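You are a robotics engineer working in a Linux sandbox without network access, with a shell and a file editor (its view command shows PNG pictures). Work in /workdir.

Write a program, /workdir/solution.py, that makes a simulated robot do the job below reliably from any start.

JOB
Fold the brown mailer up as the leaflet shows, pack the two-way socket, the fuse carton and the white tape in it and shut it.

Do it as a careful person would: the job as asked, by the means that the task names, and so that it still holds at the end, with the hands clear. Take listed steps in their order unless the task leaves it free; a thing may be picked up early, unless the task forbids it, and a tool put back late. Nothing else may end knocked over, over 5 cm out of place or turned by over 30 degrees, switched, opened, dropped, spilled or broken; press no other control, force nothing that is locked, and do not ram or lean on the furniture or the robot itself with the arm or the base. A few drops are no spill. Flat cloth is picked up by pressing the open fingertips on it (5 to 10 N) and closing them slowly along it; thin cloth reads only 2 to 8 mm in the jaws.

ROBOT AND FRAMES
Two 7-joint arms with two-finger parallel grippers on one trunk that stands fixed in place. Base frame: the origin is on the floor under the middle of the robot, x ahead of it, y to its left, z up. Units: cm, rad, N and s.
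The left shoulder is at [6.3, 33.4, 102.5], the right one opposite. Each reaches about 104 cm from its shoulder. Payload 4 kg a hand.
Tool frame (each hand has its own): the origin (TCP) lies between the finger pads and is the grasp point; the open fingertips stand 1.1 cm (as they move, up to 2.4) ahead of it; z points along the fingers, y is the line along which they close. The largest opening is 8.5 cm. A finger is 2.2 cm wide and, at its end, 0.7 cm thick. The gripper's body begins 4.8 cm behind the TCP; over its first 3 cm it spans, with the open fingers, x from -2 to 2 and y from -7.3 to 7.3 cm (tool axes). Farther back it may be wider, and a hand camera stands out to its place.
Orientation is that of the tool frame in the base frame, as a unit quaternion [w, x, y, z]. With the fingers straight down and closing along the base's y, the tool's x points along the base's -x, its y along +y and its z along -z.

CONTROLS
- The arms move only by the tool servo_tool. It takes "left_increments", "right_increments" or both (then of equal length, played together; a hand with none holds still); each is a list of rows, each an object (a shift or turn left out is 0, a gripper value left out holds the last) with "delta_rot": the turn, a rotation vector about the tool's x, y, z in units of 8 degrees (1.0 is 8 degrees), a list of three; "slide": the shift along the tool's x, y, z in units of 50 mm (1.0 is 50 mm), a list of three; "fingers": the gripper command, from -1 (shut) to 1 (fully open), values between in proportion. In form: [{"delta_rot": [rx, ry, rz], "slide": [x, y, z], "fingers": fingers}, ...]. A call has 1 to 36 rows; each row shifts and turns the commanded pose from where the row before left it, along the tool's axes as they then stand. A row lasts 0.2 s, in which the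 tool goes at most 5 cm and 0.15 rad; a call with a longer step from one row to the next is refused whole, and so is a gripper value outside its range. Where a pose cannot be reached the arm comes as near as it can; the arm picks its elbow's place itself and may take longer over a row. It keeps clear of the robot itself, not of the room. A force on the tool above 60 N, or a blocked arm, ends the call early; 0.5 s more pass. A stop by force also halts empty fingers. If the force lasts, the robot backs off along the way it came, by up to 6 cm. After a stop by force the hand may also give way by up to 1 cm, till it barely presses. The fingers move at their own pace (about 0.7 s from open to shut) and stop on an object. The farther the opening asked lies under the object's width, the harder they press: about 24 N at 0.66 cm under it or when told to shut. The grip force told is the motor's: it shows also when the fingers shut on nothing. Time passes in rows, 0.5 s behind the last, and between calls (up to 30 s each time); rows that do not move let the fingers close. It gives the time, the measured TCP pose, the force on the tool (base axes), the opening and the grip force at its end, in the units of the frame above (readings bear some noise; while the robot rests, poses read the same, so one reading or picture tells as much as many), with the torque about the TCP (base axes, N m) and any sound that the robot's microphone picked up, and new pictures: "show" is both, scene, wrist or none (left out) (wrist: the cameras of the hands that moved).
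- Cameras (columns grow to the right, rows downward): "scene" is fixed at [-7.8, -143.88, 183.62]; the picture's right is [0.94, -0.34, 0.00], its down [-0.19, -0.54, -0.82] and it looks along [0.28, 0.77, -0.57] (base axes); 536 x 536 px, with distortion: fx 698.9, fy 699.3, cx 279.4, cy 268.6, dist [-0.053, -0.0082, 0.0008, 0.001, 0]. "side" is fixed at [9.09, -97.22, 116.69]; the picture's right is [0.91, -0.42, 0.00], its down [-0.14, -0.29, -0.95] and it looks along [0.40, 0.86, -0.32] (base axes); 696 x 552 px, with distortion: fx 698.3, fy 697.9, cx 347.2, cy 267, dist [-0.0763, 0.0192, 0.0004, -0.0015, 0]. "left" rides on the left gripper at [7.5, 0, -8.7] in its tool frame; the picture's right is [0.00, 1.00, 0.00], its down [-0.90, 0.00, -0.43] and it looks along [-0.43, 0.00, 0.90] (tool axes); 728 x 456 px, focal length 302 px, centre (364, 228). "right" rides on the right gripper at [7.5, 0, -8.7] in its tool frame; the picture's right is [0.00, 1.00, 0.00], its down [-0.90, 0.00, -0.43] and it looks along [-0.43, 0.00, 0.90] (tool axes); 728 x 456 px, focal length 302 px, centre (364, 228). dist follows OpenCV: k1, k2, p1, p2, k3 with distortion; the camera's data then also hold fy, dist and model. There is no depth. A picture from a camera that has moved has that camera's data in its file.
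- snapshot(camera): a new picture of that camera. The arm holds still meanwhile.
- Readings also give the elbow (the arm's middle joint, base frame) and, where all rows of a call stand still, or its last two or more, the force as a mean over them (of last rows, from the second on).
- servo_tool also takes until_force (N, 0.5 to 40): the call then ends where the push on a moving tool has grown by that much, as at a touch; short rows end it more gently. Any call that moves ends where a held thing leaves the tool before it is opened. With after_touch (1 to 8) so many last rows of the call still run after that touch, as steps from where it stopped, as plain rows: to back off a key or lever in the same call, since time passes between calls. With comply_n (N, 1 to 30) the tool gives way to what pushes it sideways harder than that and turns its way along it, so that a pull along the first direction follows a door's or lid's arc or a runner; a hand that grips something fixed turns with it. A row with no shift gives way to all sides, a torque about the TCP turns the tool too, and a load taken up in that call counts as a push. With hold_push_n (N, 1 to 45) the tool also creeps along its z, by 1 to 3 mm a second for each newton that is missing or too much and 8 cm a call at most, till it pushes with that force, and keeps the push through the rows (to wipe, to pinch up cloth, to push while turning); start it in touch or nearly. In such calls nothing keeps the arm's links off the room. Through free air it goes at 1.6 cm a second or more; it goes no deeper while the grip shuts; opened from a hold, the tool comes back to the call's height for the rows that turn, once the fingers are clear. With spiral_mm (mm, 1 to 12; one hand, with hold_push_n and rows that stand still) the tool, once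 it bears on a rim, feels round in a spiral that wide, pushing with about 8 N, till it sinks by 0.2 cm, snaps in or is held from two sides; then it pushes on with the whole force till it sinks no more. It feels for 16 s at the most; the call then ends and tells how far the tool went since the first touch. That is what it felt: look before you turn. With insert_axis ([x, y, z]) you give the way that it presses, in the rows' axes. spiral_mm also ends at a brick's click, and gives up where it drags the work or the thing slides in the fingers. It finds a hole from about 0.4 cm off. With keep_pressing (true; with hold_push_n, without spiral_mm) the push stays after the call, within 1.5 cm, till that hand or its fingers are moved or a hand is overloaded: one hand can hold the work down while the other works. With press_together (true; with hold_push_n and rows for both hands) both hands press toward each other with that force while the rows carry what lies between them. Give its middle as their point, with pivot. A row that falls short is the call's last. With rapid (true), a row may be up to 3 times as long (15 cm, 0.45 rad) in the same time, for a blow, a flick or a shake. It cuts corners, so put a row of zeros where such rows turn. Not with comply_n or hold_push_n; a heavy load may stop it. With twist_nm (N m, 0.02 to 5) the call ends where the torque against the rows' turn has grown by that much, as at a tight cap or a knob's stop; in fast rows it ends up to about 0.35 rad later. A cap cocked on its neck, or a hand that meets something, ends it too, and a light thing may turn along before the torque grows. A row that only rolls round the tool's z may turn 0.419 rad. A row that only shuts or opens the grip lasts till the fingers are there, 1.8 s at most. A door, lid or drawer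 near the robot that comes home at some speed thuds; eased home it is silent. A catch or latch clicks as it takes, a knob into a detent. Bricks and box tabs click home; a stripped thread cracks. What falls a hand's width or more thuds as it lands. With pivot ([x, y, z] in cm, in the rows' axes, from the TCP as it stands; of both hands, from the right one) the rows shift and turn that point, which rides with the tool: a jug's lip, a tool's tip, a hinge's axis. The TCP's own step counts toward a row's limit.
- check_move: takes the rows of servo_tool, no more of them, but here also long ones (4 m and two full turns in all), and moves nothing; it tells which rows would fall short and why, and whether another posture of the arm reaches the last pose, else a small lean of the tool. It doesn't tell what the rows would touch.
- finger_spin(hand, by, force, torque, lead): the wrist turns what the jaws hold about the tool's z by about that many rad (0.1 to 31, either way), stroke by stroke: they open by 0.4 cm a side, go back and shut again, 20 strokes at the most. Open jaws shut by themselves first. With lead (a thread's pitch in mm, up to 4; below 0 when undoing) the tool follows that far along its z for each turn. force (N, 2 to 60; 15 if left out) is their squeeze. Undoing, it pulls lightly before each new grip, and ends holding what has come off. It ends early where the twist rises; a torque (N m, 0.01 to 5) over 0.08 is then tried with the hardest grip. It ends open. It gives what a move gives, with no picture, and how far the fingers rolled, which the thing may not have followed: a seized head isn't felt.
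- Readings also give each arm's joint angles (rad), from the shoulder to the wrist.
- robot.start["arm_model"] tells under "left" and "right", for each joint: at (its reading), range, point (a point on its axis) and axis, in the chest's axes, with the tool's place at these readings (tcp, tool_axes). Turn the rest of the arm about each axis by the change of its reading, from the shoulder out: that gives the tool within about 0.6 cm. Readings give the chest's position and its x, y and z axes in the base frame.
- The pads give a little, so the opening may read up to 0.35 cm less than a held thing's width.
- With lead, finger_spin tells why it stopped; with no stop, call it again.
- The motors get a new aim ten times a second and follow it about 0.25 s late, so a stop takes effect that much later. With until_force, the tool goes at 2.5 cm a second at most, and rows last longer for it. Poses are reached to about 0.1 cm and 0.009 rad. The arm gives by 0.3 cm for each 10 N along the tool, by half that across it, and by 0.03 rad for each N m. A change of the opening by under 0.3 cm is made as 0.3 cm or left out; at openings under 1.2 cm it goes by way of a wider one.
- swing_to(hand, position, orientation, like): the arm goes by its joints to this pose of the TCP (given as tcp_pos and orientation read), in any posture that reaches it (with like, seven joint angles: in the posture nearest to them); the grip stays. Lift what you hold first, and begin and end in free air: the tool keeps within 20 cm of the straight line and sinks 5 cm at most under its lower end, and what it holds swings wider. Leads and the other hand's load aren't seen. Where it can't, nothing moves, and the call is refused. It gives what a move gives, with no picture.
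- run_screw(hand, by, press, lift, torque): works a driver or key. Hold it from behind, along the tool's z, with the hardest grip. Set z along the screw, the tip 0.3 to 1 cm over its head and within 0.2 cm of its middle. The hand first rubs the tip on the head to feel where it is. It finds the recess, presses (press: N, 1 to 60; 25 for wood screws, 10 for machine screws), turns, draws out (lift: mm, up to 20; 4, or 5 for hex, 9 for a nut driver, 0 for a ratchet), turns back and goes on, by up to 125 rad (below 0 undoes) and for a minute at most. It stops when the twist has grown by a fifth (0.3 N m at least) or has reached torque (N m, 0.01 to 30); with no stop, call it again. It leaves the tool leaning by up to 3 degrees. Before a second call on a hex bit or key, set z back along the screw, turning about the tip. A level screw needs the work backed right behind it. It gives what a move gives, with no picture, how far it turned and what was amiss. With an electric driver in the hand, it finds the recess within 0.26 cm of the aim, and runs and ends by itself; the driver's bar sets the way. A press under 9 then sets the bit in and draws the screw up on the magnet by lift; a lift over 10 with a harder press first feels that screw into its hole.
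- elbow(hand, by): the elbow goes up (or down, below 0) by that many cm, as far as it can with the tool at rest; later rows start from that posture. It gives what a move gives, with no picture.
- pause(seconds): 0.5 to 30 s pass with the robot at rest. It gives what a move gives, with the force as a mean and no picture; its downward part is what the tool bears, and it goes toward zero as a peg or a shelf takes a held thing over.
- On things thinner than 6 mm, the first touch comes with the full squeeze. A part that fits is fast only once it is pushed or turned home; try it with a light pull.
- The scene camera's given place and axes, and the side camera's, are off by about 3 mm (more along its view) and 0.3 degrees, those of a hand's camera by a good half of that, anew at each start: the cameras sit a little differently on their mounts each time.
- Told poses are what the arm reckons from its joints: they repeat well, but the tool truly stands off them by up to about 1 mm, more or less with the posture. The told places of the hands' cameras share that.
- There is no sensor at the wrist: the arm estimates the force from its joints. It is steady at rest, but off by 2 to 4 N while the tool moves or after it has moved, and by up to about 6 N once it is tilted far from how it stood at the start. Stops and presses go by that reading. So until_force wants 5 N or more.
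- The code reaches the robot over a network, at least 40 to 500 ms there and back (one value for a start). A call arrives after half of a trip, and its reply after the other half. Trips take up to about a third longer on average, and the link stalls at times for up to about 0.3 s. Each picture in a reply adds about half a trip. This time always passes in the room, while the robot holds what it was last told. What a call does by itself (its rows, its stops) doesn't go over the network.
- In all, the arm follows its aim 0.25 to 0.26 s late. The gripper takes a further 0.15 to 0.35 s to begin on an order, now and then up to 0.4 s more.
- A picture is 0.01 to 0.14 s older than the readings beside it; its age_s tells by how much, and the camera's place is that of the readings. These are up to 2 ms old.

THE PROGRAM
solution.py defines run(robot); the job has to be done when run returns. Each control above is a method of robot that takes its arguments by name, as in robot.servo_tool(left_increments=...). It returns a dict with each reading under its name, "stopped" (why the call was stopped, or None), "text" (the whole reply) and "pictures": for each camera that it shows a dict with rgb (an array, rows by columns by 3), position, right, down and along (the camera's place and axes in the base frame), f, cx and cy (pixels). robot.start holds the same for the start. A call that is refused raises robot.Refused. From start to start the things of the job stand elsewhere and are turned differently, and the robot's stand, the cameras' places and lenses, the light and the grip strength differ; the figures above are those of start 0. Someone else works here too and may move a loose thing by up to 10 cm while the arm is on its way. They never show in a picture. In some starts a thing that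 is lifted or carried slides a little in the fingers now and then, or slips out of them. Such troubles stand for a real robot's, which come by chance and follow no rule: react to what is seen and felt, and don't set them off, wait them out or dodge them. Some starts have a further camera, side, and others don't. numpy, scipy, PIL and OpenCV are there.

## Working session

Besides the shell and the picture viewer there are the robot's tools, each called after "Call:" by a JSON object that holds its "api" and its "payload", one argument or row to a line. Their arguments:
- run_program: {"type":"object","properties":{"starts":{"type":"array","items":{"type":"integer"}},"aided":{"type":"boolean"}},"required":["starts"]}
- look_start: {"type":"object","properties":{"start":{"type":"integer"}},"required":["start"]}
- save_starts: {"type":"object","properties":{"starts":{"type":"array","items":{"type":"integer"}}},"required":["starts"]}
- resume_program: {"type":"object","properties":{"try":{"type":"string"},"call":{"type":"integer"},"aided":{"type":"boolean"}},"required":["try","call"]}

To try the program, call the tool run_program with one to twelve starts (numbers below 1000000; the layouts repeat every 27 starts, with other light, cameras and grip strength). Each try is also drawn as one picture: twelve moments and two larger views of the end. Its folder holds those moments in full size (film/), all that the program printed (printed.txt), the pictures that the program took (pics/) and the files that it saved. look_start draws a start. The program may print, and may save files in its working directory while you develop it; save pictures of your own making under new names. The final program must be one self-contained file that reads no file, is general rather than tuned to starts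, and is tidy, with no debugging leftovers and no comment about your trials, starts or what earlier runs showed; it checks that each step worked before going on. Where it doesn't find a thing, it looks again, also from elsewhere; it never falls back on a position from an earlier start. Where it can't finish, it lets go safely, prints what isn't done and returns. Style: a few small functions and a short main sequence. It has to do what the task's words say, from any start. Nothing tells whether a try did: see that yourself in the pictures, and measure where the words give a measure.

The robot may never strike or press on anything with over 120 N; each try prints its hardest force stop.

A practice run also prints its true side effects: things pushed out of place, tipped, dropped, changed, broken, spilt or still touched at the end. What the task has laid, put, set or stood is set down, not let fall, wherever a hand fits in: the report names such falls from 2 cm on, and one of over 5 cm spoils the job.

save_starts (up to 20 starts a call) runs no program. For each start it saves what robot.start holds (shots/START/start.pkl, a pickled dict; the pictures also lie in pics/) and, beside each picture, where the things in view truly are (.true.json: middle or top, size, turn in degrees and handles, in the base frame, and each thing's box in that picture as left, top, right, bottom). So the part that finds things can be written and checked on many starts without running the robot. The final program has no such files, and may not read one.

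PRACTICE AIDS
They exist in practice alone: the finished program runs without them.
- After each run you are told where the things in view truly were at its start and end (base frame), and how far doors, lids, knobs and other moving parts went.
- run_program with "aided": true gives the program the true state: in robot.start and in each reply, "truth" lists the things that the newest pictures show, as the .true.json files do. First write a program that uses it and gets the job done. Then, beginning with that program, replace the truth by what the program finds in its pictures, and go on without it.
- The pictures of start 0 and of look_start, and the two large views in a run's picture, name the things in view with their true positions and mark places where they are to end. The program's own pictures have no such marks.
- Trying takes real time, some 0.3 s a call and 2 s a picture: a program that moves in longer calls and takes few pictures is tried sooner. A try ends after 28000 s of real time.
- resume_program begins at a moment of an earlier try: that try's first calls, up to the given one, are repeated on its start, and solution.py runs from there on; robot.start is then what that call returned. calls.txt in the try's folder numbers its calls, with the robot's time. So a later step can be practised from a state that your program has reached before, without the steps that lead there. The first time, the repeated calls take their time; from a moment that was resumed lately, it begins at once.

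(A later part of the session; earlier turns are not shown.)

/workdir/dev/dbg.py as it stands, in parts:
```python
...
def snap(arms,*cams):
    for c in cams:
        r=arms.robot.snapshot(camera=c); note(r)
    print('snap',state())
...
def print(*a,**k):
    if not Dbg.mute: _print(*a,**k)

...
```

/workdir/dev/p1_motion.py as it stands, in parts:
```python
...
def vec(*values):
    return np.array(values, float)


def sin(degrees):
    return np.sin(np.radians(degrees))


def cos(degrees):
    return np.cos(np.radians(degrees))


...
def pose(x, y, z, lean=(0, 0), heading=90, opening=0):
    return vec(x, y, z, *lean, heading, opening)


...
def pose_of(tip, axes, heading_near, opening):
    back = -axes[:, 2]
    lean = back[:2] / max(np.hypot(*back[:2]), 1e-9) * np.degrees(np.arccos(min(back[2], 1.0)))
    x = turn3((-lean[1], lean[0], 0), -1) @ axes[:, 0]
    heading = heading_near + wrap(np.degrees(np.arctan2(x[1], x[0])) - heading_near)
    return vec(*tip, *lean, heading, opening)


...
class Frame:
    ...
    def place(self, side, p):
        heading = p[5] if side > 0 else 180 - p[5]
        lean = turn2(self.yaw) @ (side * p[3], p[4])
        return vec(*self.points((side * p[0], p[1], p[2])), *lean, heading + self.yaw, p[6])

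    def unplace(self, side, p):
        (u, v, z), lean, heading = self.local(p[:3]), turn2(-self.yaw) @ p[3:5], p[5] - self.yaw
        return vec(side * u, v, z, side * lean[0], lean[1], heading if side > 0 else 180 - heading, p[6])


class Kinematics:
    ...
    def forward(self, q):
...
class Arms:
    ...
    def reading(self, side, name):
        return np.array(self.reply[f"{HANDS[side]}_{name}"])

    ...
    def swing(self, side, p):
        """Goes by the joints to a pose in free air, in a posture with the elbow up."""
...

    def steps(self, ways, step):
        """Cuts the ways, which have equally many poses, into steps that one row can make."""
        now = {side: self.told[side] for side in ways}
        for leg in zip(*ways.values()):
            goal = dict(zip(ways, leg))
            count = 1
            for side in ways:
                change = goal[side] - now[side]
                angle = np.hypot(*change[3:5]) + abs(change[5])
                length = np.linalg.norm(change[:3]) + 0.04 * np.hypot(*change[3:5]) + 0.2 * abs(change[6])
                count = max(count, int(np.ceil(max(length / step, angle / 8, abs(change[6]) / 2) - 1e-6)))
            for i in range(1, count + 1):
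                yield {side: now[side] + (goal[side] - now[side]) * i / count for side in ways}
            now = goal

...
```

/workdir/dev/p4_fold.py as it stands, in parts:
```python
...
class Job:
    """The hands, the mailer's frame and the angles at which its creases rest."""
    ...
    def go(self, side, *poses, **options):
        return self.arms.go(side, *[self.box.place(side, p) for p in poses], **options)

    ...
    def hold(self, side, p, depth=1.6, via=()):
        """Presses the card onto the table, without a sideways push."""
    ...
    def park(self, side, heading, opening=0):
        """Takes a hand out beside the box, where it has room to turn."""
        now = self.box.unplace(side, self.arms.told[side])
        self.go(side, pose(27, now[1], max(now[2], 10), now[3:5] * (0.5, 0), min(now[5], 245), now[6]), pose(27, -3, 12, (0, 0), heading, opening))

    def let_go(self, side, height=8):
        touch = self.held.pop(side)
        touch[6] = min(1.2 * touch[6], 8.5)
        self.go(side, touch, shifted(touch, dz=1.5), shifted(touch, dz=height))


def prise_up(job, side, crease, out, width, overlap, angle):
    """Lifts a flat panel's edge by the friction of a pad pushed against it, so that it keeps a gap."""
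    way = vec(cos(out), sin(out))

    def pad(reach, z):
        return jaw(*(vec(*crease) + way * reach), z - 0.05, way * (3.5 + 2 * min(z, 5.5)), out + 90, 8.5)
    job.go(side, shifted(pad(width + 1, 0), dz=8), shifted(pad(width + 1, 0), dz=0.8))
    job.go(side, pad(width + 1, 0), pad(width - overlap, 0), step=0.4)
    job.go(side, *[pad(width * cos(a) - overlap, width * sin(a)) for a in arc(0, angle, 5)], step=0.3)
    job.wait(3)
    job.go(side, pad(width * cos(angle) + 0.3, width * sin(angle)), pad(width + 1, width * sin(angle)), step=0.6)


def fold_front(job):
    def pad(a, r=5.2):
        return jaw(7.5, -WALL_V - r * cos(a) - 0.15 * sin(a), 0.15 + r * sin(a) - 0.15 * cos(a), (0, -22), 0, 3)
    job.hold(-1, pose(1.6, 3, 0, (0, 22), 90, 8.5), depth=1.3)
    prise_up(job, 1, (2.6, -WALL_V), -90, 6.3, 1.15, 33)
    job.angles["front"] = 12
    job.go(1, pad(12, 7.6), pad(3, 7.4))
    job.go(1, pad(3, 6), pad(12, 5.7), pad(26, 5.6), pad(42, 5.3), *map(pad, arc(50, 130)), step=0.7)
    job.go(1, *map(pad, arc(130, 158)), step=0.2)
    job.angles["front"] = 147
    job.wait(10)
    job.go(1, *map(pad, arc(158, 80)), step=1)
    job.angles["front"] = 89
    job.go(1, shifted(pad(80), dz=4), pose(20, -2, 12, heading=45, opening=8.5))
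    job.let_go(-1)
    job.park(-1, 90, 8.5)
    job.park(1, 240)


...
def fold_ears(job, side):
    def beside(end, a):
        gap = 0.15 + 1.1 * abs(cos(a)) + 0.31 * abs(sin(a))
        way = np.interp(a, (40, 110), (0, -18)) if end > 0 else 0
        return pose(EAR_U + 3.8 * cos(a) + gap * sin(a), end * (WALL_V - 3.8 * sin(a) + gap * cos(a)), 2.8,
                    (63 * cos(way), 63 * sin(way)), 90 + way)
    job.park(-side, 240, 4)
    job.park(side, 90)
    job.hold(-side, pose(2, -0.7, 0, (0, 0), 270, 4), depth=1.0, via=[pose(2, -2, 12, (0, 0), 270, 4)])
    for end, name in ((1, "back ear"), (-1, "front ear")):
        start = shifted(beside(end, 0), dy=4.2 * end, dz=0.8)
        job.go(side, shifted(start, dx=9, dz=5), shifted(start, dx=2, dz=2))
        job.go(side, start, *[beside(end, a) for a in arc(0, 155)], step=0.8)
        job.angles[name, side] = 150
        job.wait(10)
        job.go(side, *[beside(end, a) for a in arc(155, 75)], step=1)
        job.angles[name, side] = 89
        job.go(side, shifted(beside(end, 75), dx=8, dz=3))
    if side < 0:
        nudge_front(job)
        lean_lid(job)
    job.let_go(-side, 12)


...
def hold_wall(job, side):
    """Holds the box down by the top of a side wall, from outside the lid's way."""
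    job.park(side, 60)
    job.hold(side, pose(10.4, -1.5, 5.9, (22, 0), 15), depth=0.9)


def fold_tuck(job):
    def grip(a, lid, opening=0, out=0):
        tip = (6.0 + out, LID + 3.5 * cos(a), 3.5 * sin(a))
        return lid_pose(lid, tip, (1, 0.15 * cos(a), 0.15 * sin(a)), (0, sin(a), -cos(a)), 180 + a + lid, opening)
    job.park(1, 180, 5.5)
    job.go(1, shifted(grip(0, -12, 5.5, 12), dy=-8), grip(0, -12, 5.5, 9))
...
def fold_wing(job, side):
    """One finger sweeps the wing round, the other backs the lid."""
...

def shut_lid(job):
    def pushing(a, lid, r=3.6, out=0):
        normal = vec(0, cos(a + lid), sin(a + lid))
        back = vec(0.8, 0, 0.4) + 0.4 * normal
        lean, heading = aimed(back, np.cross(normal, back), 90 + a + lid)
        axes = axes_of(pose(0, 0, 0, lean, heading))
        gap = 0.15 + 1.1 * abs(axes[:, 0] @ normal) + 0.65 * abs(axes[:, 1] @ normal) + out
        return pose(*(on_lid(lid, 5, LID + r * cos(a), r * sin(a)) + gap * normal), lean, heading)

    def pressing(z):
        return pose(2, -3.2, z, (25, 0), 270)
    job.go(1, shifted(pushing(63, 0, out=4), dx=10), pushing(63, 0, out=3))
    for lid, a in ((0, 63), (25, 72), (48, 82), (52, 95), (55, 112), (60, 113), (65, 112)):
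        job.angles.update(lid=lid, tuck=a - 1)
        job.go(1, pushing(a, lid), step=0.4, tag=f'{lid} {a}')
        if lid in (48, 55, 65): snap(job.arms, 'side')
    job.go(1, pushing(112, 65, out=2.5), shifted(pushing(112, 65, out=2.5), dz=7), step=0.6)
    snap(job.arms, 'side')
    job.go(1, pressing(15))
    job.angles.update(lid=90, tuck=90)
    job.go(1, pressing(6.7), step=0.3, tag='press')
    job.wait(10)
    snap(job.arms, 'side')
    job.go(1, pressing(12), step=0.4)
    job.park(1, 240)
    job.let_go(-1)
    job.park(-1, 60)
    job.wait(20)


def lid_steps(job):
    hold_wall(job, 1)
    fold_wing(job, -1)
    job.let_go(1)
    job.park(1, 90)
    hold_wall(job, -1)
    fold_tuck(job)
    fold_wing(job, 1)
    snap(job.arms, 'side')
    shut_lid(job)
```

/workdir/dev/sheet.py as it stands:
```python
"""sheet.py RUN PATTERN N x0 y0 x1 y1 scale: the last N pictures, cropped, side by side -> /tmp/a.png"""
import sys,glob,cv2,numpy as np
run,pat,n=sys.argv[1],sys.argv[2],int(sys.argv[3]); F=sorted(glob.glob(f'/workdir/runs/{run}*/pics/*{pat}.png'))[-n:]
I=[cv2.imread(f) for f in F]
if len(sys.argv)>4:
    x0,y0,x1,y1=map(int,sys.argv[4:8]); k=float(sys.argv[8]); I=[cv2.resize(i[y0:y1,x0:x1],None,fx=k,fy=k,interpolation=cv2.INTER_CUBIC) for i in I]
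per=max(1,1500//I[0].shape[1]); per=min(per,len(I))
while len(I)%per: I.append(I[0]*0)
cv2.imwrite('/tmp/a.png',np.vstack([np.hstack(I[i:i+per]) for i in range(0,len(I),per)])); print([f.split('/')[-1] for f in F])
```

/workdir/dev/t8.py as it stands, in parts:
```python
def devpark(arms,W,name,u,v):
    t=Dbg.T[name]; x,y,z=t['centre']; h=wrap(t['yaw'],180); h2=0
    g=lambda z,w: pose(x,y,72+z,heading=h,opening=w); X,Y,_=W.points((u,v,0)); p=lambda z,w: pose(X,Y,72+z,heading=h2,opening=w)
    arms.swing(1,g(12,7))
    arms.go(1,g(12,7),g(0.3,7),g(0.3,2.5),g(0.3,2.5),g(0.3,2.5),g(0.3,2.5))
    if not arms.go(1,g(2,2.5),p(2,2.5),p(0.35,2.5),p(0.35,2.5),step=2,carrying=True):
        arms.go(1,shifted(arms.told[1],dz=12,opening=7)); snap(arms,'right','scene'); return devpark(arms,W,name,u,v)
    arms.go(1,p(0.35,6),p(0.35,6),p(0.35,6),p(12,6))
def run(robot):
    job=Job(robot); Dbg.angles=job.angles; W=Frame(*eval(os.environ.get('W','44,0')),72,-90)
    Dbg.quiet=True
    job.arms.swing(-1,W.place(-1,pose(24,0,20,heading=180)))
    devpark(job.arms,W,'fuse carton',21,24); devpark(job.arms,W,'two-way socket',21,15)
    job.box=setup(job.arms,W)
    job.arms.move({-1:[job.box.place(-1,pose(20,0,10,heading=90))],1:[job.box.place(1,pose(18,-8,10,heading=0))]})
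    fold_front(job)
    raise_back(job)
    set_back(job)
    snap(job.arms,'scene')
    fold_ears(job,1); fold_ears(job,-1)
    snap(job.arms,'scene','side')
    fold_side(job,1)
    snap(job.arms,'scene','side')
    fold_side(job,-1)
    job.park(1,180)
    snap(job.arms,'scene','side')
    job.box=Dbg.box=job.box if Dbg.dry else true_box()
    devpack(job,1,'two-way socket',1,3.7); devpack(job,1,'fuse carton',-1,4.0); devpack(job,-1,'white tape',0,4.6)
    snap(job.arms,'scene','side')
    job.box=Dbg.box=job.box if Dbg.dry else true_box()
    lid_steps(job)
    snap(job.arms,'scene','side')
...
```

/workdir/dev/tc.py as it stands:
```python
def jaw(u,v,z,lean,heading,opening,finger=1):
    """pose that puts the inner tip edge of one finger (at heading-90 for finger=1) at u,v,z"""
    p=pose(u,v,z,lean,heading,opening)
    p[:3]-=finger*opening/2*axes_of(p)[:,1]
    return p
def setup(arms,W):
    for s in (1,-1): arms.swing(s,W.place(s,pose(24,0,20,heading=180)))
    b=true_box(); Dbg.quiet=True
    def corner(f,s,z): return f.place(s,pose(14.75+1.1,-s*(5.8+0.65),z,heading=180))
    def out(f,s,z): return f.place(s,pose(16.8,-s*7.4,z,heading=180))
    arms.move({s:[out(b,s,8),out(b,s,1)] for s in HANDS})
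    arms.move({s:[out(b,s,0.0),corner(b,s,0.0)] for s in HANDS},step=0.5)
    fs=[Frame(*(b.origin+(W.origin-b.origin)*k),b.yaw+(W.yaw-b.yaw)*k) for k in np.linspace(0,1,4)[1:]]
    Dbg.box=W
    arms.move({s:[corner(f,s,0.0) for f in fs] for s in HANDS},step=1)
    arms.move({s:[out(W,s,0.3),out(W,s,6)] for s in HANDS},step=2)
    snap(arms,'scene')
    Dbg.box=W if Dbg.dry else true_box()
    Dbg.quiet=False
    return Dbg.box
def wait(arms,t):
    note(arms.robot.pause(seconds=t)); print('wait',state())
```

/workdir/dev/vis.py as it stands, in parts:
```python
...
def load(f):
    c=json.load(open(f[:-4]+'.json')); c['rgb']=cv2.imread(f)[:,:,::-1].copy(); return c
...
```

Call:
{"api": "resume_program", "payload": {
  "try": "037_start1",
  "call": 191,
  "aided": true
}}

```text
start 1: the program ran to its end; ended at 907 s after 56 calls; force stops 0; side effects: none; picture: runs/039_start1/film.png
truly, at the start (base frame, cm): brown mailer middle [47.3, 12.1, 72.2], turned -94.0 degrees; two-way socket middle [40.6, -16.3, 73.0], turned 0.0 degrees; brown mailer inside top [47.7, 12.0, 72.3], turned -94.0 degrees; fuse carton middle [57.7, -16.8, 72.9], turned 133.0 degrees; white tape middle [58.2, 37.5, 72.9], turned 35.0 degrees; brown mailer left inner wall middle [48.5, 31.9, 72.2], turned to -0.0 degrees (shut 90.0, open 0.0); brown mailer left wall top middle [48.3, 28.5, 72.2], turned to -0.0 degrees (shut 90.0, open 0.0); brown mailer left outer wall middle [48.1, 25.0, 72.2], turned to 0.0 degrees (shut 90.0, open 0.0); brown mailer left back ear middle [56.7, 23.5, 72.2], turned to -0.0 degrees (shut 90.0, open 0.0); brown mailer right inner wall middle [46.1, -7.8, 72.2], turned to -0.0 degrees (shut 90.0, open 0.0); brown mailer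 left front ear middle [39.4, 24.6, 72.2], turned to -0.0 degrees (shut 90.0, open 0.0); brown mailer right wall top middle [46.3, -4.4, 72.2], turned to -0.0 degrees (shut 90.0, open 0.0); brown mailer right outer wall middle [46.5, -0.9, 72.2], turned to 0.0 degrees (shut 90.0, open 0.0); brown mailer left lid wing middle [65.4, 22.0, 72.2], turned to -0.0 degrees (shut 90.0, open 0.0); brown mailer right front ear middle [37.9, 0.6, 72.2], turned to -0.0 degrees (shut 90.0, open 0.0); brown mailer right back ear middle [55.2, -0.5, 72.2], turned to -0.0 degrees (shut 90.0, open 0.0)
truly, at the end (base frame, cm): brown mailer middle [53.5, 8.4, 72.1], turned -104.0 degrees; two-way socket middle [52.4, 2.4, 73.3], turned 165.0 degrees; fuse carton middle [55.1, 14.7, 73.2], turned -13.0 degrees; brown mailer left wall top middle [55.9, 17.6, 78.5], turned to 83.7 degrees (shut 90.0, open 0.0); brown mailer left lid wing middle [58.5, 15.8, 83.9], turned to 97.5 degrees (shut 90.0, open 0.0); brown mailer left front ear middle [52.8, 18.4, 75.2], turned to 89.5 degrees (shut 90.0, open 0.0); brown mailer left outer wall middle [56.0, 17.9, 75.3], turned to 89.6 degrees (shut 90.0, open 0.0); brown mailer left inner wall middle [55.8, 17.2, 75.4], turned to 95.6 degrees (shut 90.0, open 0.0); brown mailer left back ear middle [58.9, 16.8, 75.1], turned to 89.5 degrees (shut 90.0, open 0.0); brown mailer tuck flap middle [56.3, 7.7, 91.1], turned to 49.2 degrees (shut 90.0, open 0.0); brown mailer front wall middle [48.0, 9.8, 75.3], turned to 89.7 degrees (shut 90.0, open 0.0); brown mailer lid middle [58.7, 7.1, 83.9], turned to 1.6 degrees (shut 90.0, open 0.0); brown mailer back wall middle [59.0, 7.0, 75.3], turned to 91.0 degrees (shut 90.0, open 0.0); brown mailer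 right lid wing middle [55.9, -3.6, 84.0], turned to 1.4 degrees (shut 90.0, open 0.0); brown mailer right wall top middle [51.2, -0.9, 78.5], turned to 88.6 degrees (shut 90.0, open 0.0); brown mailer right outer wall middle [51.1, -1.2, 75.3], turned to 89.6 degrees (shut 90.0, open 0.0)
truly, parts that move: brown mailer left inner wall turns from 90 (shut) to 0 (open) degrees: -0 at the start, -0 to 141 on the way, 95.6 at the end; brown mailer left wall top turns from 90 (shut) to 0 (open) degrees: -0 at the start, -0 to 85.1 on the way, 83.7 at the end; brown mailer left outer wall turns from 90 (shut) to 0 (open) degrees: 0 at the start, -0.1 to 90.6 on the way, 89.6 at the end; brown mailer left back ear turns from 90 (shut) to 0 (open) degrees: -0 at the start, -0 to 90.1 on the way, 89.5 at the end; brown mailer right inner wall turns from 90 (shut) to 0 (open) degrees: -0 at the start, -0 to 122.1 on the way, 90.7 at the end; brown mailer left front ear turns from 90 (shut) to 0 (open) degrees: -0 at the start, -0 to 90.1 on the way, 89.5 at the end; brown mailer right wall top turns from 90 (shut) to 0 (open) degrees: -0 at the start, -0 to 90.2 on the way, 88.6 at the end; brown mailer right outer wall turns from 90 (shut) to 0 (open) degrees: 0 at the start, 0 to 90.4 on the way, 89.6 at the end
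8,0.62) F(1,-3,15)
#195  r e(-0.19,0.47,0.62) F(1,-1,15)
#197  l e(0.15,-0.00,-0.05) F(-5,-1,3) riw=91
#199  l e(0.14,-0.04,-0.07) F(-5,-1,3) w1.92 M(-0.2,-0.8) y4 bw=90 liw=96 lwing=164 lid=-11
#201  l e(0.15,0.02,-0.07) F(-4,-1,3) w5.36 M(-0.2,-0.7) lwing=98 lid=-12
  !! ['left hand out of reach, approached as far as the arm can: row 4 (row 4: joint 7 at its end (1 is at the shoulder); short by 1.3 cm and 0.07 rad)']
  !! ['left hand out of reach, approached as far as the arm can: row 1 (row 1: joint 6, 7 at its end (1 is at the shoulder); short by 0.4 cm and 0.017 rad)']
#211  r e(-0.03,-0.05,0.13) F(0,0,3) w0.32 M(-0.5,-0.7) y2 lid=-14
  !! ['right hand out of reach, approached as far as the arm can: row 31 (row 31: joint 2, 7 at its end (1 is at the shoulder); short by 0.4 cm and 0.07 rad)']
#212  r e(-0.04,0.12,1.20) F(-1,1,4) w0.32 M(-1.0,2.4) tilt4 lid=16 tuck=86
  !! ['right hand out of reach, approached as far as the arm can: row 1 (row 1: joint 2, 7 at its end (1 is at the shoulder); short by 0.5 cm and 0.07 rad)']
#214  r e(-0.04,-2.56,-2.65) F(-1,1,4) w0.32 tilt5 tuck=87
#216  r e(0.03,-0.01,0.15) F(0,1,0) tuck=50
#219  r e(-0.05,0.01,-0.00) F(0,0,3) w1.96 M(-8.5,-0.4) y-14 lid=2 tuck=49
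#221  r e(-0.00,0.03,-0.01) F(-2,-1,2) w5.28 M(-8.5,-0.5)
#222  r e(0.07,-0.06,0.04) F(-2,1,3) w5.28 bw=91
snap M(-8.5,-0.5) y-14 bw=91 fw=90 lbe=90 lfe=90 liw=96 lwing=98 low=90 lwt=84 lid=2 tuck=49
#225 0 63 r e(-0.05,0.03,-0.09) F(1,1,2)
#226 25 72 r e(-0.01,-0.00,0.03) F(-0,-0,3)
#227 48 82 r e(-0.10,-0.01,0.02) F(0,2,3)
snap M(-8.5,-0.5) y-14 lfe=90 liw=96 lwing=98 low=90 lwt=84 rfe=90 riw=91 row=90 rwt=89 tuck=49
#229 52 95 r e(-0.01,0.04,-0.01) F(-1,1,4)
#230 55 112 r e(-0.01,0.03,0.01) F(-1,1,4)
snap M(-8.5,-0.5) y-14 lfe=90 liw=96 lwing=98 low=90 lwt=84 rfe=90 riw=91 row=90 rwt=89 tuck=49
#232 60 113 r e(-0.04,0.03,-0.03) F(-2,1,4)
#233 65 112 r e(-0.06,-0.01,-0.02) F(-1,1,4)
snap M(-8.5,-0.5) y-14 lfe=90 liw=96 lwing=98 low=90 lwt=84 rfe=90 riw=91 row=90 rwt=89 tuck=49
snap M(-8.5,-0.5) y-14 lbe=90 lfe=90 liw=96 lwing=98 low=90 lwt=84 rfe=90 row=90 rwt=89 tuck=49
#238 press r e(0.06,-0.01,-0.16) F(0,1,3)
snap M(-8.5,-0.5) y-14 lfe=90 liw=96 lwing=98 low=90 lwt=84 lid=2 rfe=90 riw=91 row=90 rwt=89
  !! ['left hand out of reach, approached as far as the arm can: row 1 (row 1: joint 6, 7 at its end (1 is at the shoulder); short by 1.8 cm and 0.087 rad)']
snap M(-8.5,-0.5) y-14 bw=91 fw=90 lbe=90 lfe=90 liw=96 lwing=98 low=90 lwt=84 lid=2 rwt=89 tuck=49
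```

```bash
cd /workdir; python3 dev/sheet.py 039 side 6 270 160 570 430 1.6
```

```text
['278_side.png', '281_side.png', '284_side.png', '286_side.png', '291_side.png', '298_side.png']
```

View /tmp/a.png

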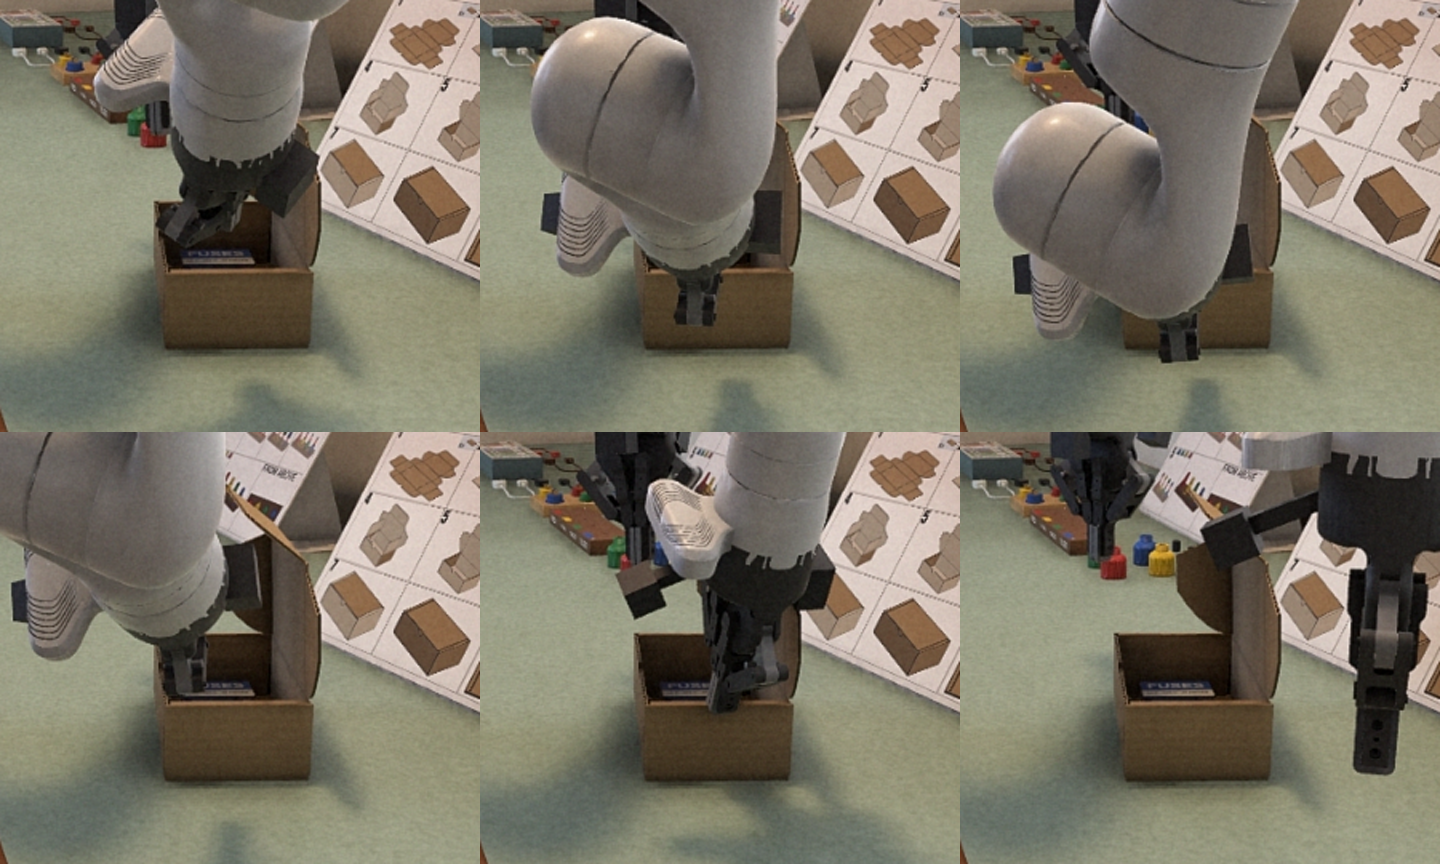

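```bash
cd /workdir; cat > dev/q.py <<'E'
import pickle,sys,glob,numpy as np
np.set_printoptions(precision=2,suppress=True,linewidth=200,floatmode='fixed',sign=' ')
f=open(glob.glob(f'/workdir/runs/{sys.argv[1]}*/replies.pkl')[0],'rb'); R=[]
try:
    while 1: R.append(pickle.load(f))
except EOFError: pass
if len(sys.argv)>2:
  for i in eval(sys.argv[2]):
    r=R[i]
    if 'left_joint angles' in r: print(i,np.array(r['left_joint angles']),np.array(r['right_joint angles']))
else:
  for h in('left','right'):
    Q=np.array([(i,*r[h+'_joint angles']) for i,r in enumerate(R) if h+'_joint angles' in r])
    print(h,*[f"j{j}:{Q[:,j].min():.2f}@{Q[Q[:,j].argmin(),0]:.0f}..{Q[:,j].max():.2f}@{Q[Q[:,j].argmax(),0]:.0f}" for j in range(1,8)])
E
python3 dev/q.py 039 "[17,20,27,37,41,49,56,60,70,76,92,102,112,115,121,126,142,148,153,166,175,189,192,194,197,199,203,204,205,206,207,209,210,211,212]"; python3 dev/q.py 037
```

```text
17 [ 0.67  0.52  0.47  1.97 -0.35  0.73  0.02] [ 1.08  0.48  0.84  2.18 -0.57  0.70 -1.43]
20 [ 0.70  1.09  0.35  1.20 -0.50  1.28 -0.24] [ 1.08  0.48  0.84  2.18 -0.57  0.70 -1.42]
27 [ 0.70  1.09  0.35  1.20 -0.50  1.27 -0.24] [ 1.26  0.68  0.64  2.18 -0.88  0.16 -1.50]
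37 [ 0.53  0.43  0.49  2.10 -0.33  0.68  0.18] [ 0.23  1.07 -0.39  1.16  0.34  0.92  2.52]
41 [ 0.49  0.98  0.34  1.25 -0.54  0.95  0.01] [ 0.23  1.07 -0.39  1.16  0.34  0.93  2.52]
49 [-0.59  1.01 -0.72  2.08 -0.96  0.55  2.73] [ 0.83  0.79  0.04  1.93  0.66  0.28  1.70]
56 [-0.47  1.18 -0.36  1.42 -0.82  1.32  1.70] [ 0.51  0.78  0.44  2.07 -1.09  0.58 -0.76]
60 [ 0.21  0.72 -0.07  2.01 -1.02  0.48  0.74] [ 0.50  0.78  0.43  2.08 -1.10  0.58 -0.74]
70 [ 0.49  0.85 -0.32  1.72  0.41  0.64  2.10] [ 0.49  0.39  0.42  2.08 -0.25  0.71  0.09]
76 [ 0.49  0.85 -0.32  1.72  0.41  0.63  2.10] [-0.72  1.12 -0.39  2.30 -1.11  0.68  1.63]
92 [-0.77  1.15 -0.45  2.31 -1.07  0.62  1.60] [ 0.42  0.87 -0.42  1.72  0.54  0.66  1.99]
102 [-0.18  1.44 -0.55  0.67 -0.39  1.84  1.57] [ 0.42  0.87 -0.43  1.72  0.54  0.66  1.99]
112 [ 0.37  0.87 -0.48  1.74  0.61  0.68  1.95] [ 0.35  0.41  0.25  2.10 -0.17  0.65  0.01]
115 [ 0.37  0.87 -0.48  1.76  0.61  0.67  1.95] [ 0.41  0.74  0.11  2.04 -0.33  0.37 -0.03]
121 [ 0.37  0.87 -0.48  1.75  0.61  0.67  1.95] [-0.44  0.80 -0.90  2.07  0.25  0.37  2.46]
126 [-0.17  1.22 -0.85  2.07  0.52 -0.41  2.37] [ 1.33  0.80  0.73  2.29  0.74 -0.20  1.52]
142 [ 0.33  0.74  0.00  2.05 -0.13  0.34 -0.21] [ 0.45  0.84 -0.35  1.74  0.45  0.64  2.09]
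148 [-0.50  0.87 -1.03  2.07  0.55  0.41  2.18] [ 0.45  0.84 -0.35  1.74  0.45  0.64  2.08]
153 [ 1.44  0.87  0.90  2.30  1.05 -0.32  1.18] [-0.21  1.27 -0.93  2.06  0.34 -0.37  2.58]
166 [ 0.82  0.76  1.10  1.81  2.37 -1.07  0.06] [ 0.35  0.88  0.22  1.56 -0.25  0.74 -0.06]
175 [ 0.82  0.76  1.10  1.81  2.37 -1.07  0.06] [ 0.28  1.06  0.20  1.09 -0.21  1.00 -0.07]
189 [ 0.89  0.93  1.34  1.78  2.19 -1.26 -0.85] [-0.01  0.56 -0.21  1.75  0.15  0.84  1.30]
192 [ 0.89  0.93  1.34  1.78  2.19 -1.26 -0.85] [ 0.37  0.57  0.36  1.76 -0.26  0.87 -0.42]
194 [ 0.89  0.93  1.34  1.78  2.19 -1.26 -0.85] [ 0.36  0.74  0.24  1.75 -0.83  0.77 -0.86]
197 [-0.16  1.28  0.27  1.21  1.73 -1.75 -0.58] [ 0.36  0.73  0.24  1.75 -0.84  0.77 -0.85]
199 [ 0.04  1.20  0.20  1.49  1.62 -1.57 -0.45] [ 0.36  0.73  0.24  1.75 -0.84  0.77 -0.85]
203 [-0.19  1.24  0.29  1.38  1.79 -1.76 -0.44] [ 0.44  0.60  0.35  1.68 -0.72  0.95 -1.02]
204 [-0.19  1.24  0.29  1.38  1.79 -1.76 -0.44] [ 0.27  0.56  0.20  1.75 -0.14  0.85 -0.01]
205 [ 0.89  0.93  1.35  1.78  2.18 -1.27 -2.94] [ 0.27  0.56  0.20  1.75 -0.14  0.85 -0.01]
206 [ 0.89  1.42  1.94  1.74  1.71 -2.00 -3.06] [ 0.27  0.56  0.20  1.75 -0.14  0.85 -0.01]
207 [ 0.89  1.45  1.97  1.75  1.68 -2.05 -3.06] [ 0.27  0.56  0.20  1.75 -0.14  0.85 -0.01]
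209 [ 0.89  1.43  1.94  1.75  1.70 -2.02 -3.06] [-0.01  0.57 -0.21  1.76  0.16  0.83  1.30]
210 [ 0.89  1.42  1.94  1.75  1.70 -2.02 -3.06] [-0.61  1.29 -0.79  1.25 -0.65  1.24  1.93]
211 [ 0.89  1.42  1.94  1.75  1.70 -2.02 -3.06] [-0.50  1.30 -0.84  1.30 -0.70  1.08  1.95]
212 [ 0.89  1.42  1.94  1.75  1.70 -2.02 -3.06] [-0.86  2.20 -1.76  1.78  0.89  0.69  3.06]
left j1:-0.99@147..1.83@200 j2:0.33@1..1.66@198 j3:-1.03@148..1.60@197 j4:0.67@102..2.40@201 j5:-1.97@88..2.37@171 j6:-1.71@195..1.84@102 j7:-2.81@196..2.73@49
right j1:-0.92@120..1.60@200 j2:0.32@10..1.28@154 j3:-0.94@154..0.87@200 j4:0.99@5..2.39@201 j5:-1.96@73..0.75@123 j6:-0.76@201..1.35@0 j7:-1.71@25..2.61@154
```

```bash
cd /workdir; python3 - <<'E'
p='dev/p1_motion.py'; s=open(p).read()
s=s.replace('''    def steps(self, ways, step):''','''    def unflip(self, side):
        """Brings a wrist that has gone over to its mirrored posture back: straightened, it turns in place."""
        if self.reading(side, "joint angles")[5] > 0:
            return
        start = self.told[side]
        for _ in range(3):
            straighter = self.reading(side, "joint angles") * vec(1, 1, 1, 1, 1, 0.4, 1)
            axes = self.kinematics[side].forward(straighter)[1]
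            self.go(side, pose_of(start[:3] + (0, 0, 8), axes, *start[5:]))
        self.swing(side, self.told[side])
        self.go(side, start)

    def steps(self, ways, step):''')
open(p,'w').write(s)
p='dev/p4_fold.py'; s=open(p).read()
s=s.replace("""        self.go(side, pose(27, now[1], max(now[2], 10), now[3:5] * (0.5, 0), min(now[5], 245), now[6]), pose(27, -3, 12, (0, 0), heading, opening))
""","""        self.go(side, pose(27, now[1], max(now[2], 10), now[3:5] * (0.5, 0), min(now[5], 245), now[6]),
                pose(27, -3, 12, (0, 0), np.clip(now[5], 150, 240), opening))
        self.arms.unflip(side)
        self.go(side, pose(27, -3, 12, (0, 0), heading, opening))
""")
s=s.replace("""    job.park(side, 60)
    job.hold(side, pose(10.4, -1.5, 5.9, (22, 0), 15), depth=0.9)
""","""    job.park(side, 0, 6)
    job.hold(side, pose(10.4, -1.6, 5.9, (22, 0), 0, 6), depth=1.0)
""")
s=s.replace("(0, sin(a), -cos(a)), 180 + a + lid, opening)\n    job.park(1, 180, 5.5)","(0, -sin(a), cos(a)), a + lid, opening)\n    job.park(1, 0, 5.5)")
s=s.replace("def shut_lid(job):","def shut_lid(job, side=-1):")
i=s.index("def shut_lid"); j=s.index("def lid_steps")
s=s[:i]+s[i:j].replace("job.go(1,","job.go(side,").replace("job.park(1,","job.park(side,").replace("job.let_go(-1)","job.let_go(-side)").replace("job.park(-1,","job.park(-side,").replace("'side')","'scene')")+'''def lid_steps(job):
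    hold_wall(job, -1)
    fold_tuck(job)
    fold_wing(job, 1)
    job.let_go(-1)
    job.park(-1, 180)
    hold_wall(job, 1)
    fold_wing(job, -1)
    snap(job.arms, 'scene')
    shut_lid(job)
'''
open(p,'w').write(s)
# keep the earlier calls of the resumed try as they were
p='dev/t8.py'; s=open(p).read()
s=s.replace("def run(robot):\n","""NEWPARK=Job.park
def oldpark(self, side, heading, opening=0):
    now = self.box.unplace(side, self.arms.told[side])
    self.go(side, pose(27, now[1], max(now[2], 10), now[3:5] * (0.5, 0), min(now[5], 245), now[6]), pose(27, -3, 12, (0, 0), heading, opening))
def run(robot):
    Job.park=oldpark
""").replace("    lid_steps(job)\n","    Job.park=NEWPARK\n    lid_steps(job)\n")
open(p,'w').write(s)
E
R="'037_start1',191" dev/mk p1_motion.py p2_model.py p4_fold.py dbg.py tc.py t8.py; FROM=190 dev/dry 1 | tail -n +6
```

```text
#209  r/rwing:-0.1(knuck+) 
#225  l/lwing:-0.1(knuck-) 
#231 0 63 
#232 25 72 
#233 48 82 
#235 52 95 
#236 55 112 
#238 60 113 
#239 65 112 
#241  {'l': 'j4=2.47'}
#244 press 
time 831.4999999999993 calls 255
```

Call:
{"api": "resume_program", "payload": {
  "try": "037_start1",
  "call": 191,
  "aided": true
}}

```text
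start 1: the program ran to its end; ended at 951 s after 70 calls; force stops 1, the hardest at 62 N; side effects: none; picture: runs/040_start1/film.png
truly, at the start (base frame, cm): brown mailer middle [47.3, 12.1, 72.2], turned -94.0 degrees; two-way socket middle [40.6, -16.3, 73.0], turned 0.0 degrees; brown mailer inside top [47.7, 12.0, 72.3], turned -94.0 degrees; fuse carton middle [57.7, -16.8, 72.9], turned 133.0 degrees; white tape middle [58.2, 37.5, 72.9], turned 35.0 degrees; brown mailer left inner wall middle [48.5, 31.9, 72.2], turned to -0.0 degrees (shut 90.0, open 0.0); brown mailer left wall top middle [48.3, 28.5, 72.2], turned to -0.0 degrees (shut 90.0, open 0.0); brown mailer left outer wall middle [48.1, 25.0, 72.2], turned to 0.0 degrees (shut 90.0, open 0.0); brown mailer left back ear middle [56.7, 23.5, 72.2], turned to -0.0 degrees (shut 90.0, open 0.0); brown mailer right inner wall middle [46.1, -7.8, 72.2], turned to -0.0 degrees (shut 90.0, open 0.0); brown mailer left front ear middle [39.4, 24.6, 72.2], turned to -0.0 degrees (shut 90.0, open 0.0); brown mailer right wall top middle [46.3, -4.4, 72.2], turned to -0.0 degrees (shut 90.0, open 0.0); brown mailer right outer wall middle [46.5, -0.9, 72.2], turned to 0.0 degrees (shut 90.0, open 0.0); brown mailer left lid wing middle [65.4, 22.0, 72.2], turned to -0.0 degrees (shut 90.0, open 0.0); brown mailer right front ear middle [37.9, 0.6, 72.2], turned to -0.0 degrees (shut 90.0, open 0.0); brown mailer right back ear middle [55.2, -0.5, 72.2], turned to -0.0 degrees (shut 90.0, open 0.0)
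truly, at the end (base frame, cm): brown mailer middle [49.8, -1.4, 72.1], turned -92.0 degrees; fuse carton middle [52.2, 4.8, 73.2], turned -2.0 degrees; white tape middle [52.9, -1.8, 73.2], turned -101.0 degrees; brown mailer right lid wing middle [51.8, -12.5, 82.9], turned to -1.0 degrees (shut 90.0, open 0.0); brown mailer left lid wing middle [53.1, 9.4, 83.2], turned to -14.2 degrees (shut 90.0, open 0.0); brown mailer right wall top middle [49.4, -10.9, 78.5], turned to 88.5 degrees (shut 90.0, open 0.0); brown mailer right outer wall middle [49.4, -11.3, 75.3], turned to 89.6 degrees (shut 90.0, open 0.0); brown mailer left wall top middle [50.2, 8.1, 78.5], turned to 83.2 degrees (shut 90.0, open 0.0); brown mailer left outer wall middle [50.2, 8.4, 75.3], turned to 89.6 degrees (shut 90.0, open 0.0); brown mailer left inner wall middle [50.2, 7.7, 75.4], turned to 96.1 degrees (shut 90.0, open 0.0); brown mailer left back ear middle [53.4, 8.0, 75.2], turned to 89.5 degrees (shut 90.0, open 0.0); brown mailer lid middle [52.3, -1.5, 82.9], turned to 37.3 degrees (shut 90.0, open 0.0); brown mailer tuck flap middle [46.2, -1.3, 86.8], turned to 62.4 degrees (shut 90.0, open 0.0); brown mailer back wall middle [55.5, -1.6, 75.3], turned to 89.2 degrees (shut 90.0, open 0.0); brown mailer front wall middle [44.2, -1.2, 75.3], turned to 90.7 degrees (shut 90.0, open 0.0); mailer leaflet middle [85.8, 17.8, 85.3], turned -81.0 degrees
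truly, parts that move: brown mailer left inner wall turns from 90 (shut) to 0 (open) degrees: -0 at the start, -0 to 96.1 on the way, 96.1 at the end; brown mailer left wall top turns from 90 (shut) to 0 (open) degrees: -0 at the start, -0 to 83.9 on the way, 83.2 at the end; brown mailer left outer wall turns from 90 (shut) to 0 (open) degrees: 0 at the start, 0 to 89.6 on the way, 89.6 at the end; brown mailer left back ear turns from 90 (shut) to 0 (open) degrees: -0 at the start, -0 to 89.5 on the way, 89.5 at the end; brown mailer right inner wall turns from 90 (shut) to 0 (open) degrees: -0 at the start, -0 to -0 on the way, -0 at the end; brown mailer left front ear turns from 90 (shut) to 0 (open) degrees: -0 at the start, -0 to -0 on the way, -0 at the end; brown mailer right wall top turns from 90 (shut) to 0 (open) degrees: -0 at the start, -0 to 95.8 on the way, 88.5 at the end; brown mailer right outer wall turns from 90 (shut) to 0 (open) degrees: 0 at the start, 0 to 90.5 on the way, 89.6 at the end
22 tilt34 lid=55 rwing=2 rwt=96
#225  r e(0.04,1.12,2.01) F(1,6,31) w6.44 M(1.4,-1.9) y-20 tilt39 lid=64 rwing=-4
#226  l e(0.12,0.02,0.05) F(1,-2,0) M(1.4,-2.1) y-19 lid=65 rwing=-5
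#227  l e(0.12,0.02,0.05) F(1,-2,0) M(1.4,-2.2) lid=66 rwing=-6
#228  l e(0.11,-0.02,-0.01) F(-4,-2,3) M(1.5,-3.0) y-15 tilt38 bw=86 lwing=-8 lid=72 rwing=-4 rwt=94
#230  l e(-2.18,2.05,0.80) F(-30,15,16) w2.56 M(2.4,-3.8) y-18 tilt39 bw=85 lwing=-34 lid=76 rwt=93
#233  r e(0.23,0.12,0.81) F(10,-3,23) w6.80 l e(0.37,-0.25,-0.12) F(-1,1,4) w5.36 M(1.7,-4.1) y-17 tilt38 bw=84 lwing=-13 lid=75 rwing=-7 rwt=89
#234  l e(0.42,-0.17,-0.07) F(-2,-0,4) w5.36 M(1.7,-4.0) tilt37
snap M(1.6,-4.0) y-17 tilt37 bw=84 fw=90 lbe=90 liw=96 lwing=-13 low=90 lwt=83 lid=75 rwing=-7 row=90 rwt=89 tuck=63
#236  l e(0.43,-0.32,-0.13) F(-4,1,1) M(1.5,-4.0) lwt=83
#237 0 63 l e(0.35,-0.31,-0.14) F(-3,-0,3) M(1.4,-3.9)
#238 25 72 l e(0.30,-0.36,-0.08) F(-1,2,1) M(1.3,-3.8)
#239 48 82 l e(0.25,-0.40,-0.04) F(-3,2,3) rwing=-6 tuck=64
snap M(1.3,-3.8) y-17 tilt37 bw=84 fw=90 lbe=90 liw=96 lwing=-13 low=90 lwt=83 lid=75 rwing=-6 row=90 rwt=89 tuck=64
#241 52 95 l e(0.27,-0.38,0.01) F(-3,0,3) tilt36
#242 55 112 l e(0.22,-0.45,-0.02) F(-2,-0,4) M(1.2,-3.7)
snap M(1.2,-3.7) y-17 tilt36 bw=84 fw=90 lbe=90 liw=96 lwing=-13 low=90 lwt=83 lid=75 rwing=-7 row=90 rwt=89 tuck=64
#244 60 113 l e(0.21,-0.41,0.48) F(-6,-3,14) rwing=-7
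#245 65 112 l e(0.23,-0.64,0.76) F(-8,-5,19) fw=91 rwing=-6
snap M(1.2,-3.6) y-17 tilt36 bw=84 fw=91 lbe=90 liw=96 lwing=-13 low=90 lwt=83 lid=75 rwing=-6 row=90 rwt=89 tuck=64
snap M(1.2,-3.7) y-17 tilt36 bw=84 fw=91 lbe=90 liw=96 lwing=-13 low=90 lwt=83 lid=75 rwing=-6 row=90 rwt=89 tuck=64
  !! ['stopped in row 19 (left hand): the force on the tool passed its limit at 62 N (the readings are from after the stop); the commanded pose is now the measured one']
#250 press l e(0.25,-0.17,6.08) F(-4,-1,6) M(1.2,-3.5) bw=85 rwing=-8 tuck=85
snap M(1.2,-3.4) y-17 tilt36 bw=85 fw=91 lbe=90 liw=96 lwing=-13 low=90 lwt=83 lid=75 rwing=-8 row=90 rwt=89 tuck=85
#253  l e(0.28,-0.29,0.70) F(-5,-7,20) M(1.2,-3.4) tilt35
#254  l e(0.08,-0.01,-0.11) F(-2,1,0) M(1.0,-4.2) y-11 tilt31 bw=86 lwing=-14 lid=68 tuck=64
#255  l e(0.08,-0.01,-0.12) F(-2,1,0) M(1.1,-4.4) y-10 tilt30
#256  r e(-0.05,-0.10,-0.36) F(1,1,2) w7.20 M(1.3,-4.2) y-2 bw=89 lid=36 rwt=88 tuck=62
#257  r e(-0.10,0.08,-0.40) F(1,-0,1) lid=37
snap M(1.3,-4.2) y-2 bw=89 fw=91 lbe=90 liw=96 lwing=-14 low=90 lwt=83 lid=37 row=90 rwt=88 tuck=62
```

```bash
cd /workdir; python3 dev/sheet.py 040 scene 7 170 200 370 380 1.85; python3 dev/q.py 040 "range(192,200)"
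```

```text
['286_scene.png', '291_scene.png', '294_scene.png', '297_scene.png', '299_scene.png', '303_scene.png', '311_scene.png']
192 [ 0.88  0.93  1.33  1.78  2.18 -1.25 -0.85] [-0.01  0.56 -0.21  1.75  0.15  0.84  1.30]
193 [ 1.55  1.13  1.73  2.13  2.16 -0.72 -1.04] [-0.01  0.56 -0.21  1.75  0.15  0.84  1.30]
194 [ 1.74  1.44  1.59  2.32  1.82 -0.31 -1.05] [-0.01  0.56 -0.21  1.75  0.15  0.84  1.30]
195 [ 1.79  1.61  1.49  2.35  1.68 -0.17 -1.09] [-0.01  0.56 -0.21  1.75  0.15  0.84  1.30]
196 [ 0.99  0.86  0.10  2.33  1.62  1.30 -0.95] [-0.01  0.56 -0.21  1.75  0.15  0.84  1.30]
197 [-0.30  0.67 -0.68  1.75  0.52  0.91  0.97] [-0.01  0.56 -0.21  1.75  0.15  0.84  1.30]
198 [ 0.26  0.56  0.18  1.76 -0.13  0.83 -1.58] [-0.01  0.56 -0.21  1.75  0.15  0.84  1.30]
199 [ 0.15  0.73 -0.11  1.74 -0.50  0.66 -1.40] [-0.01  0.56 -0.21  1.75  0.15  0.84  1.30]
```

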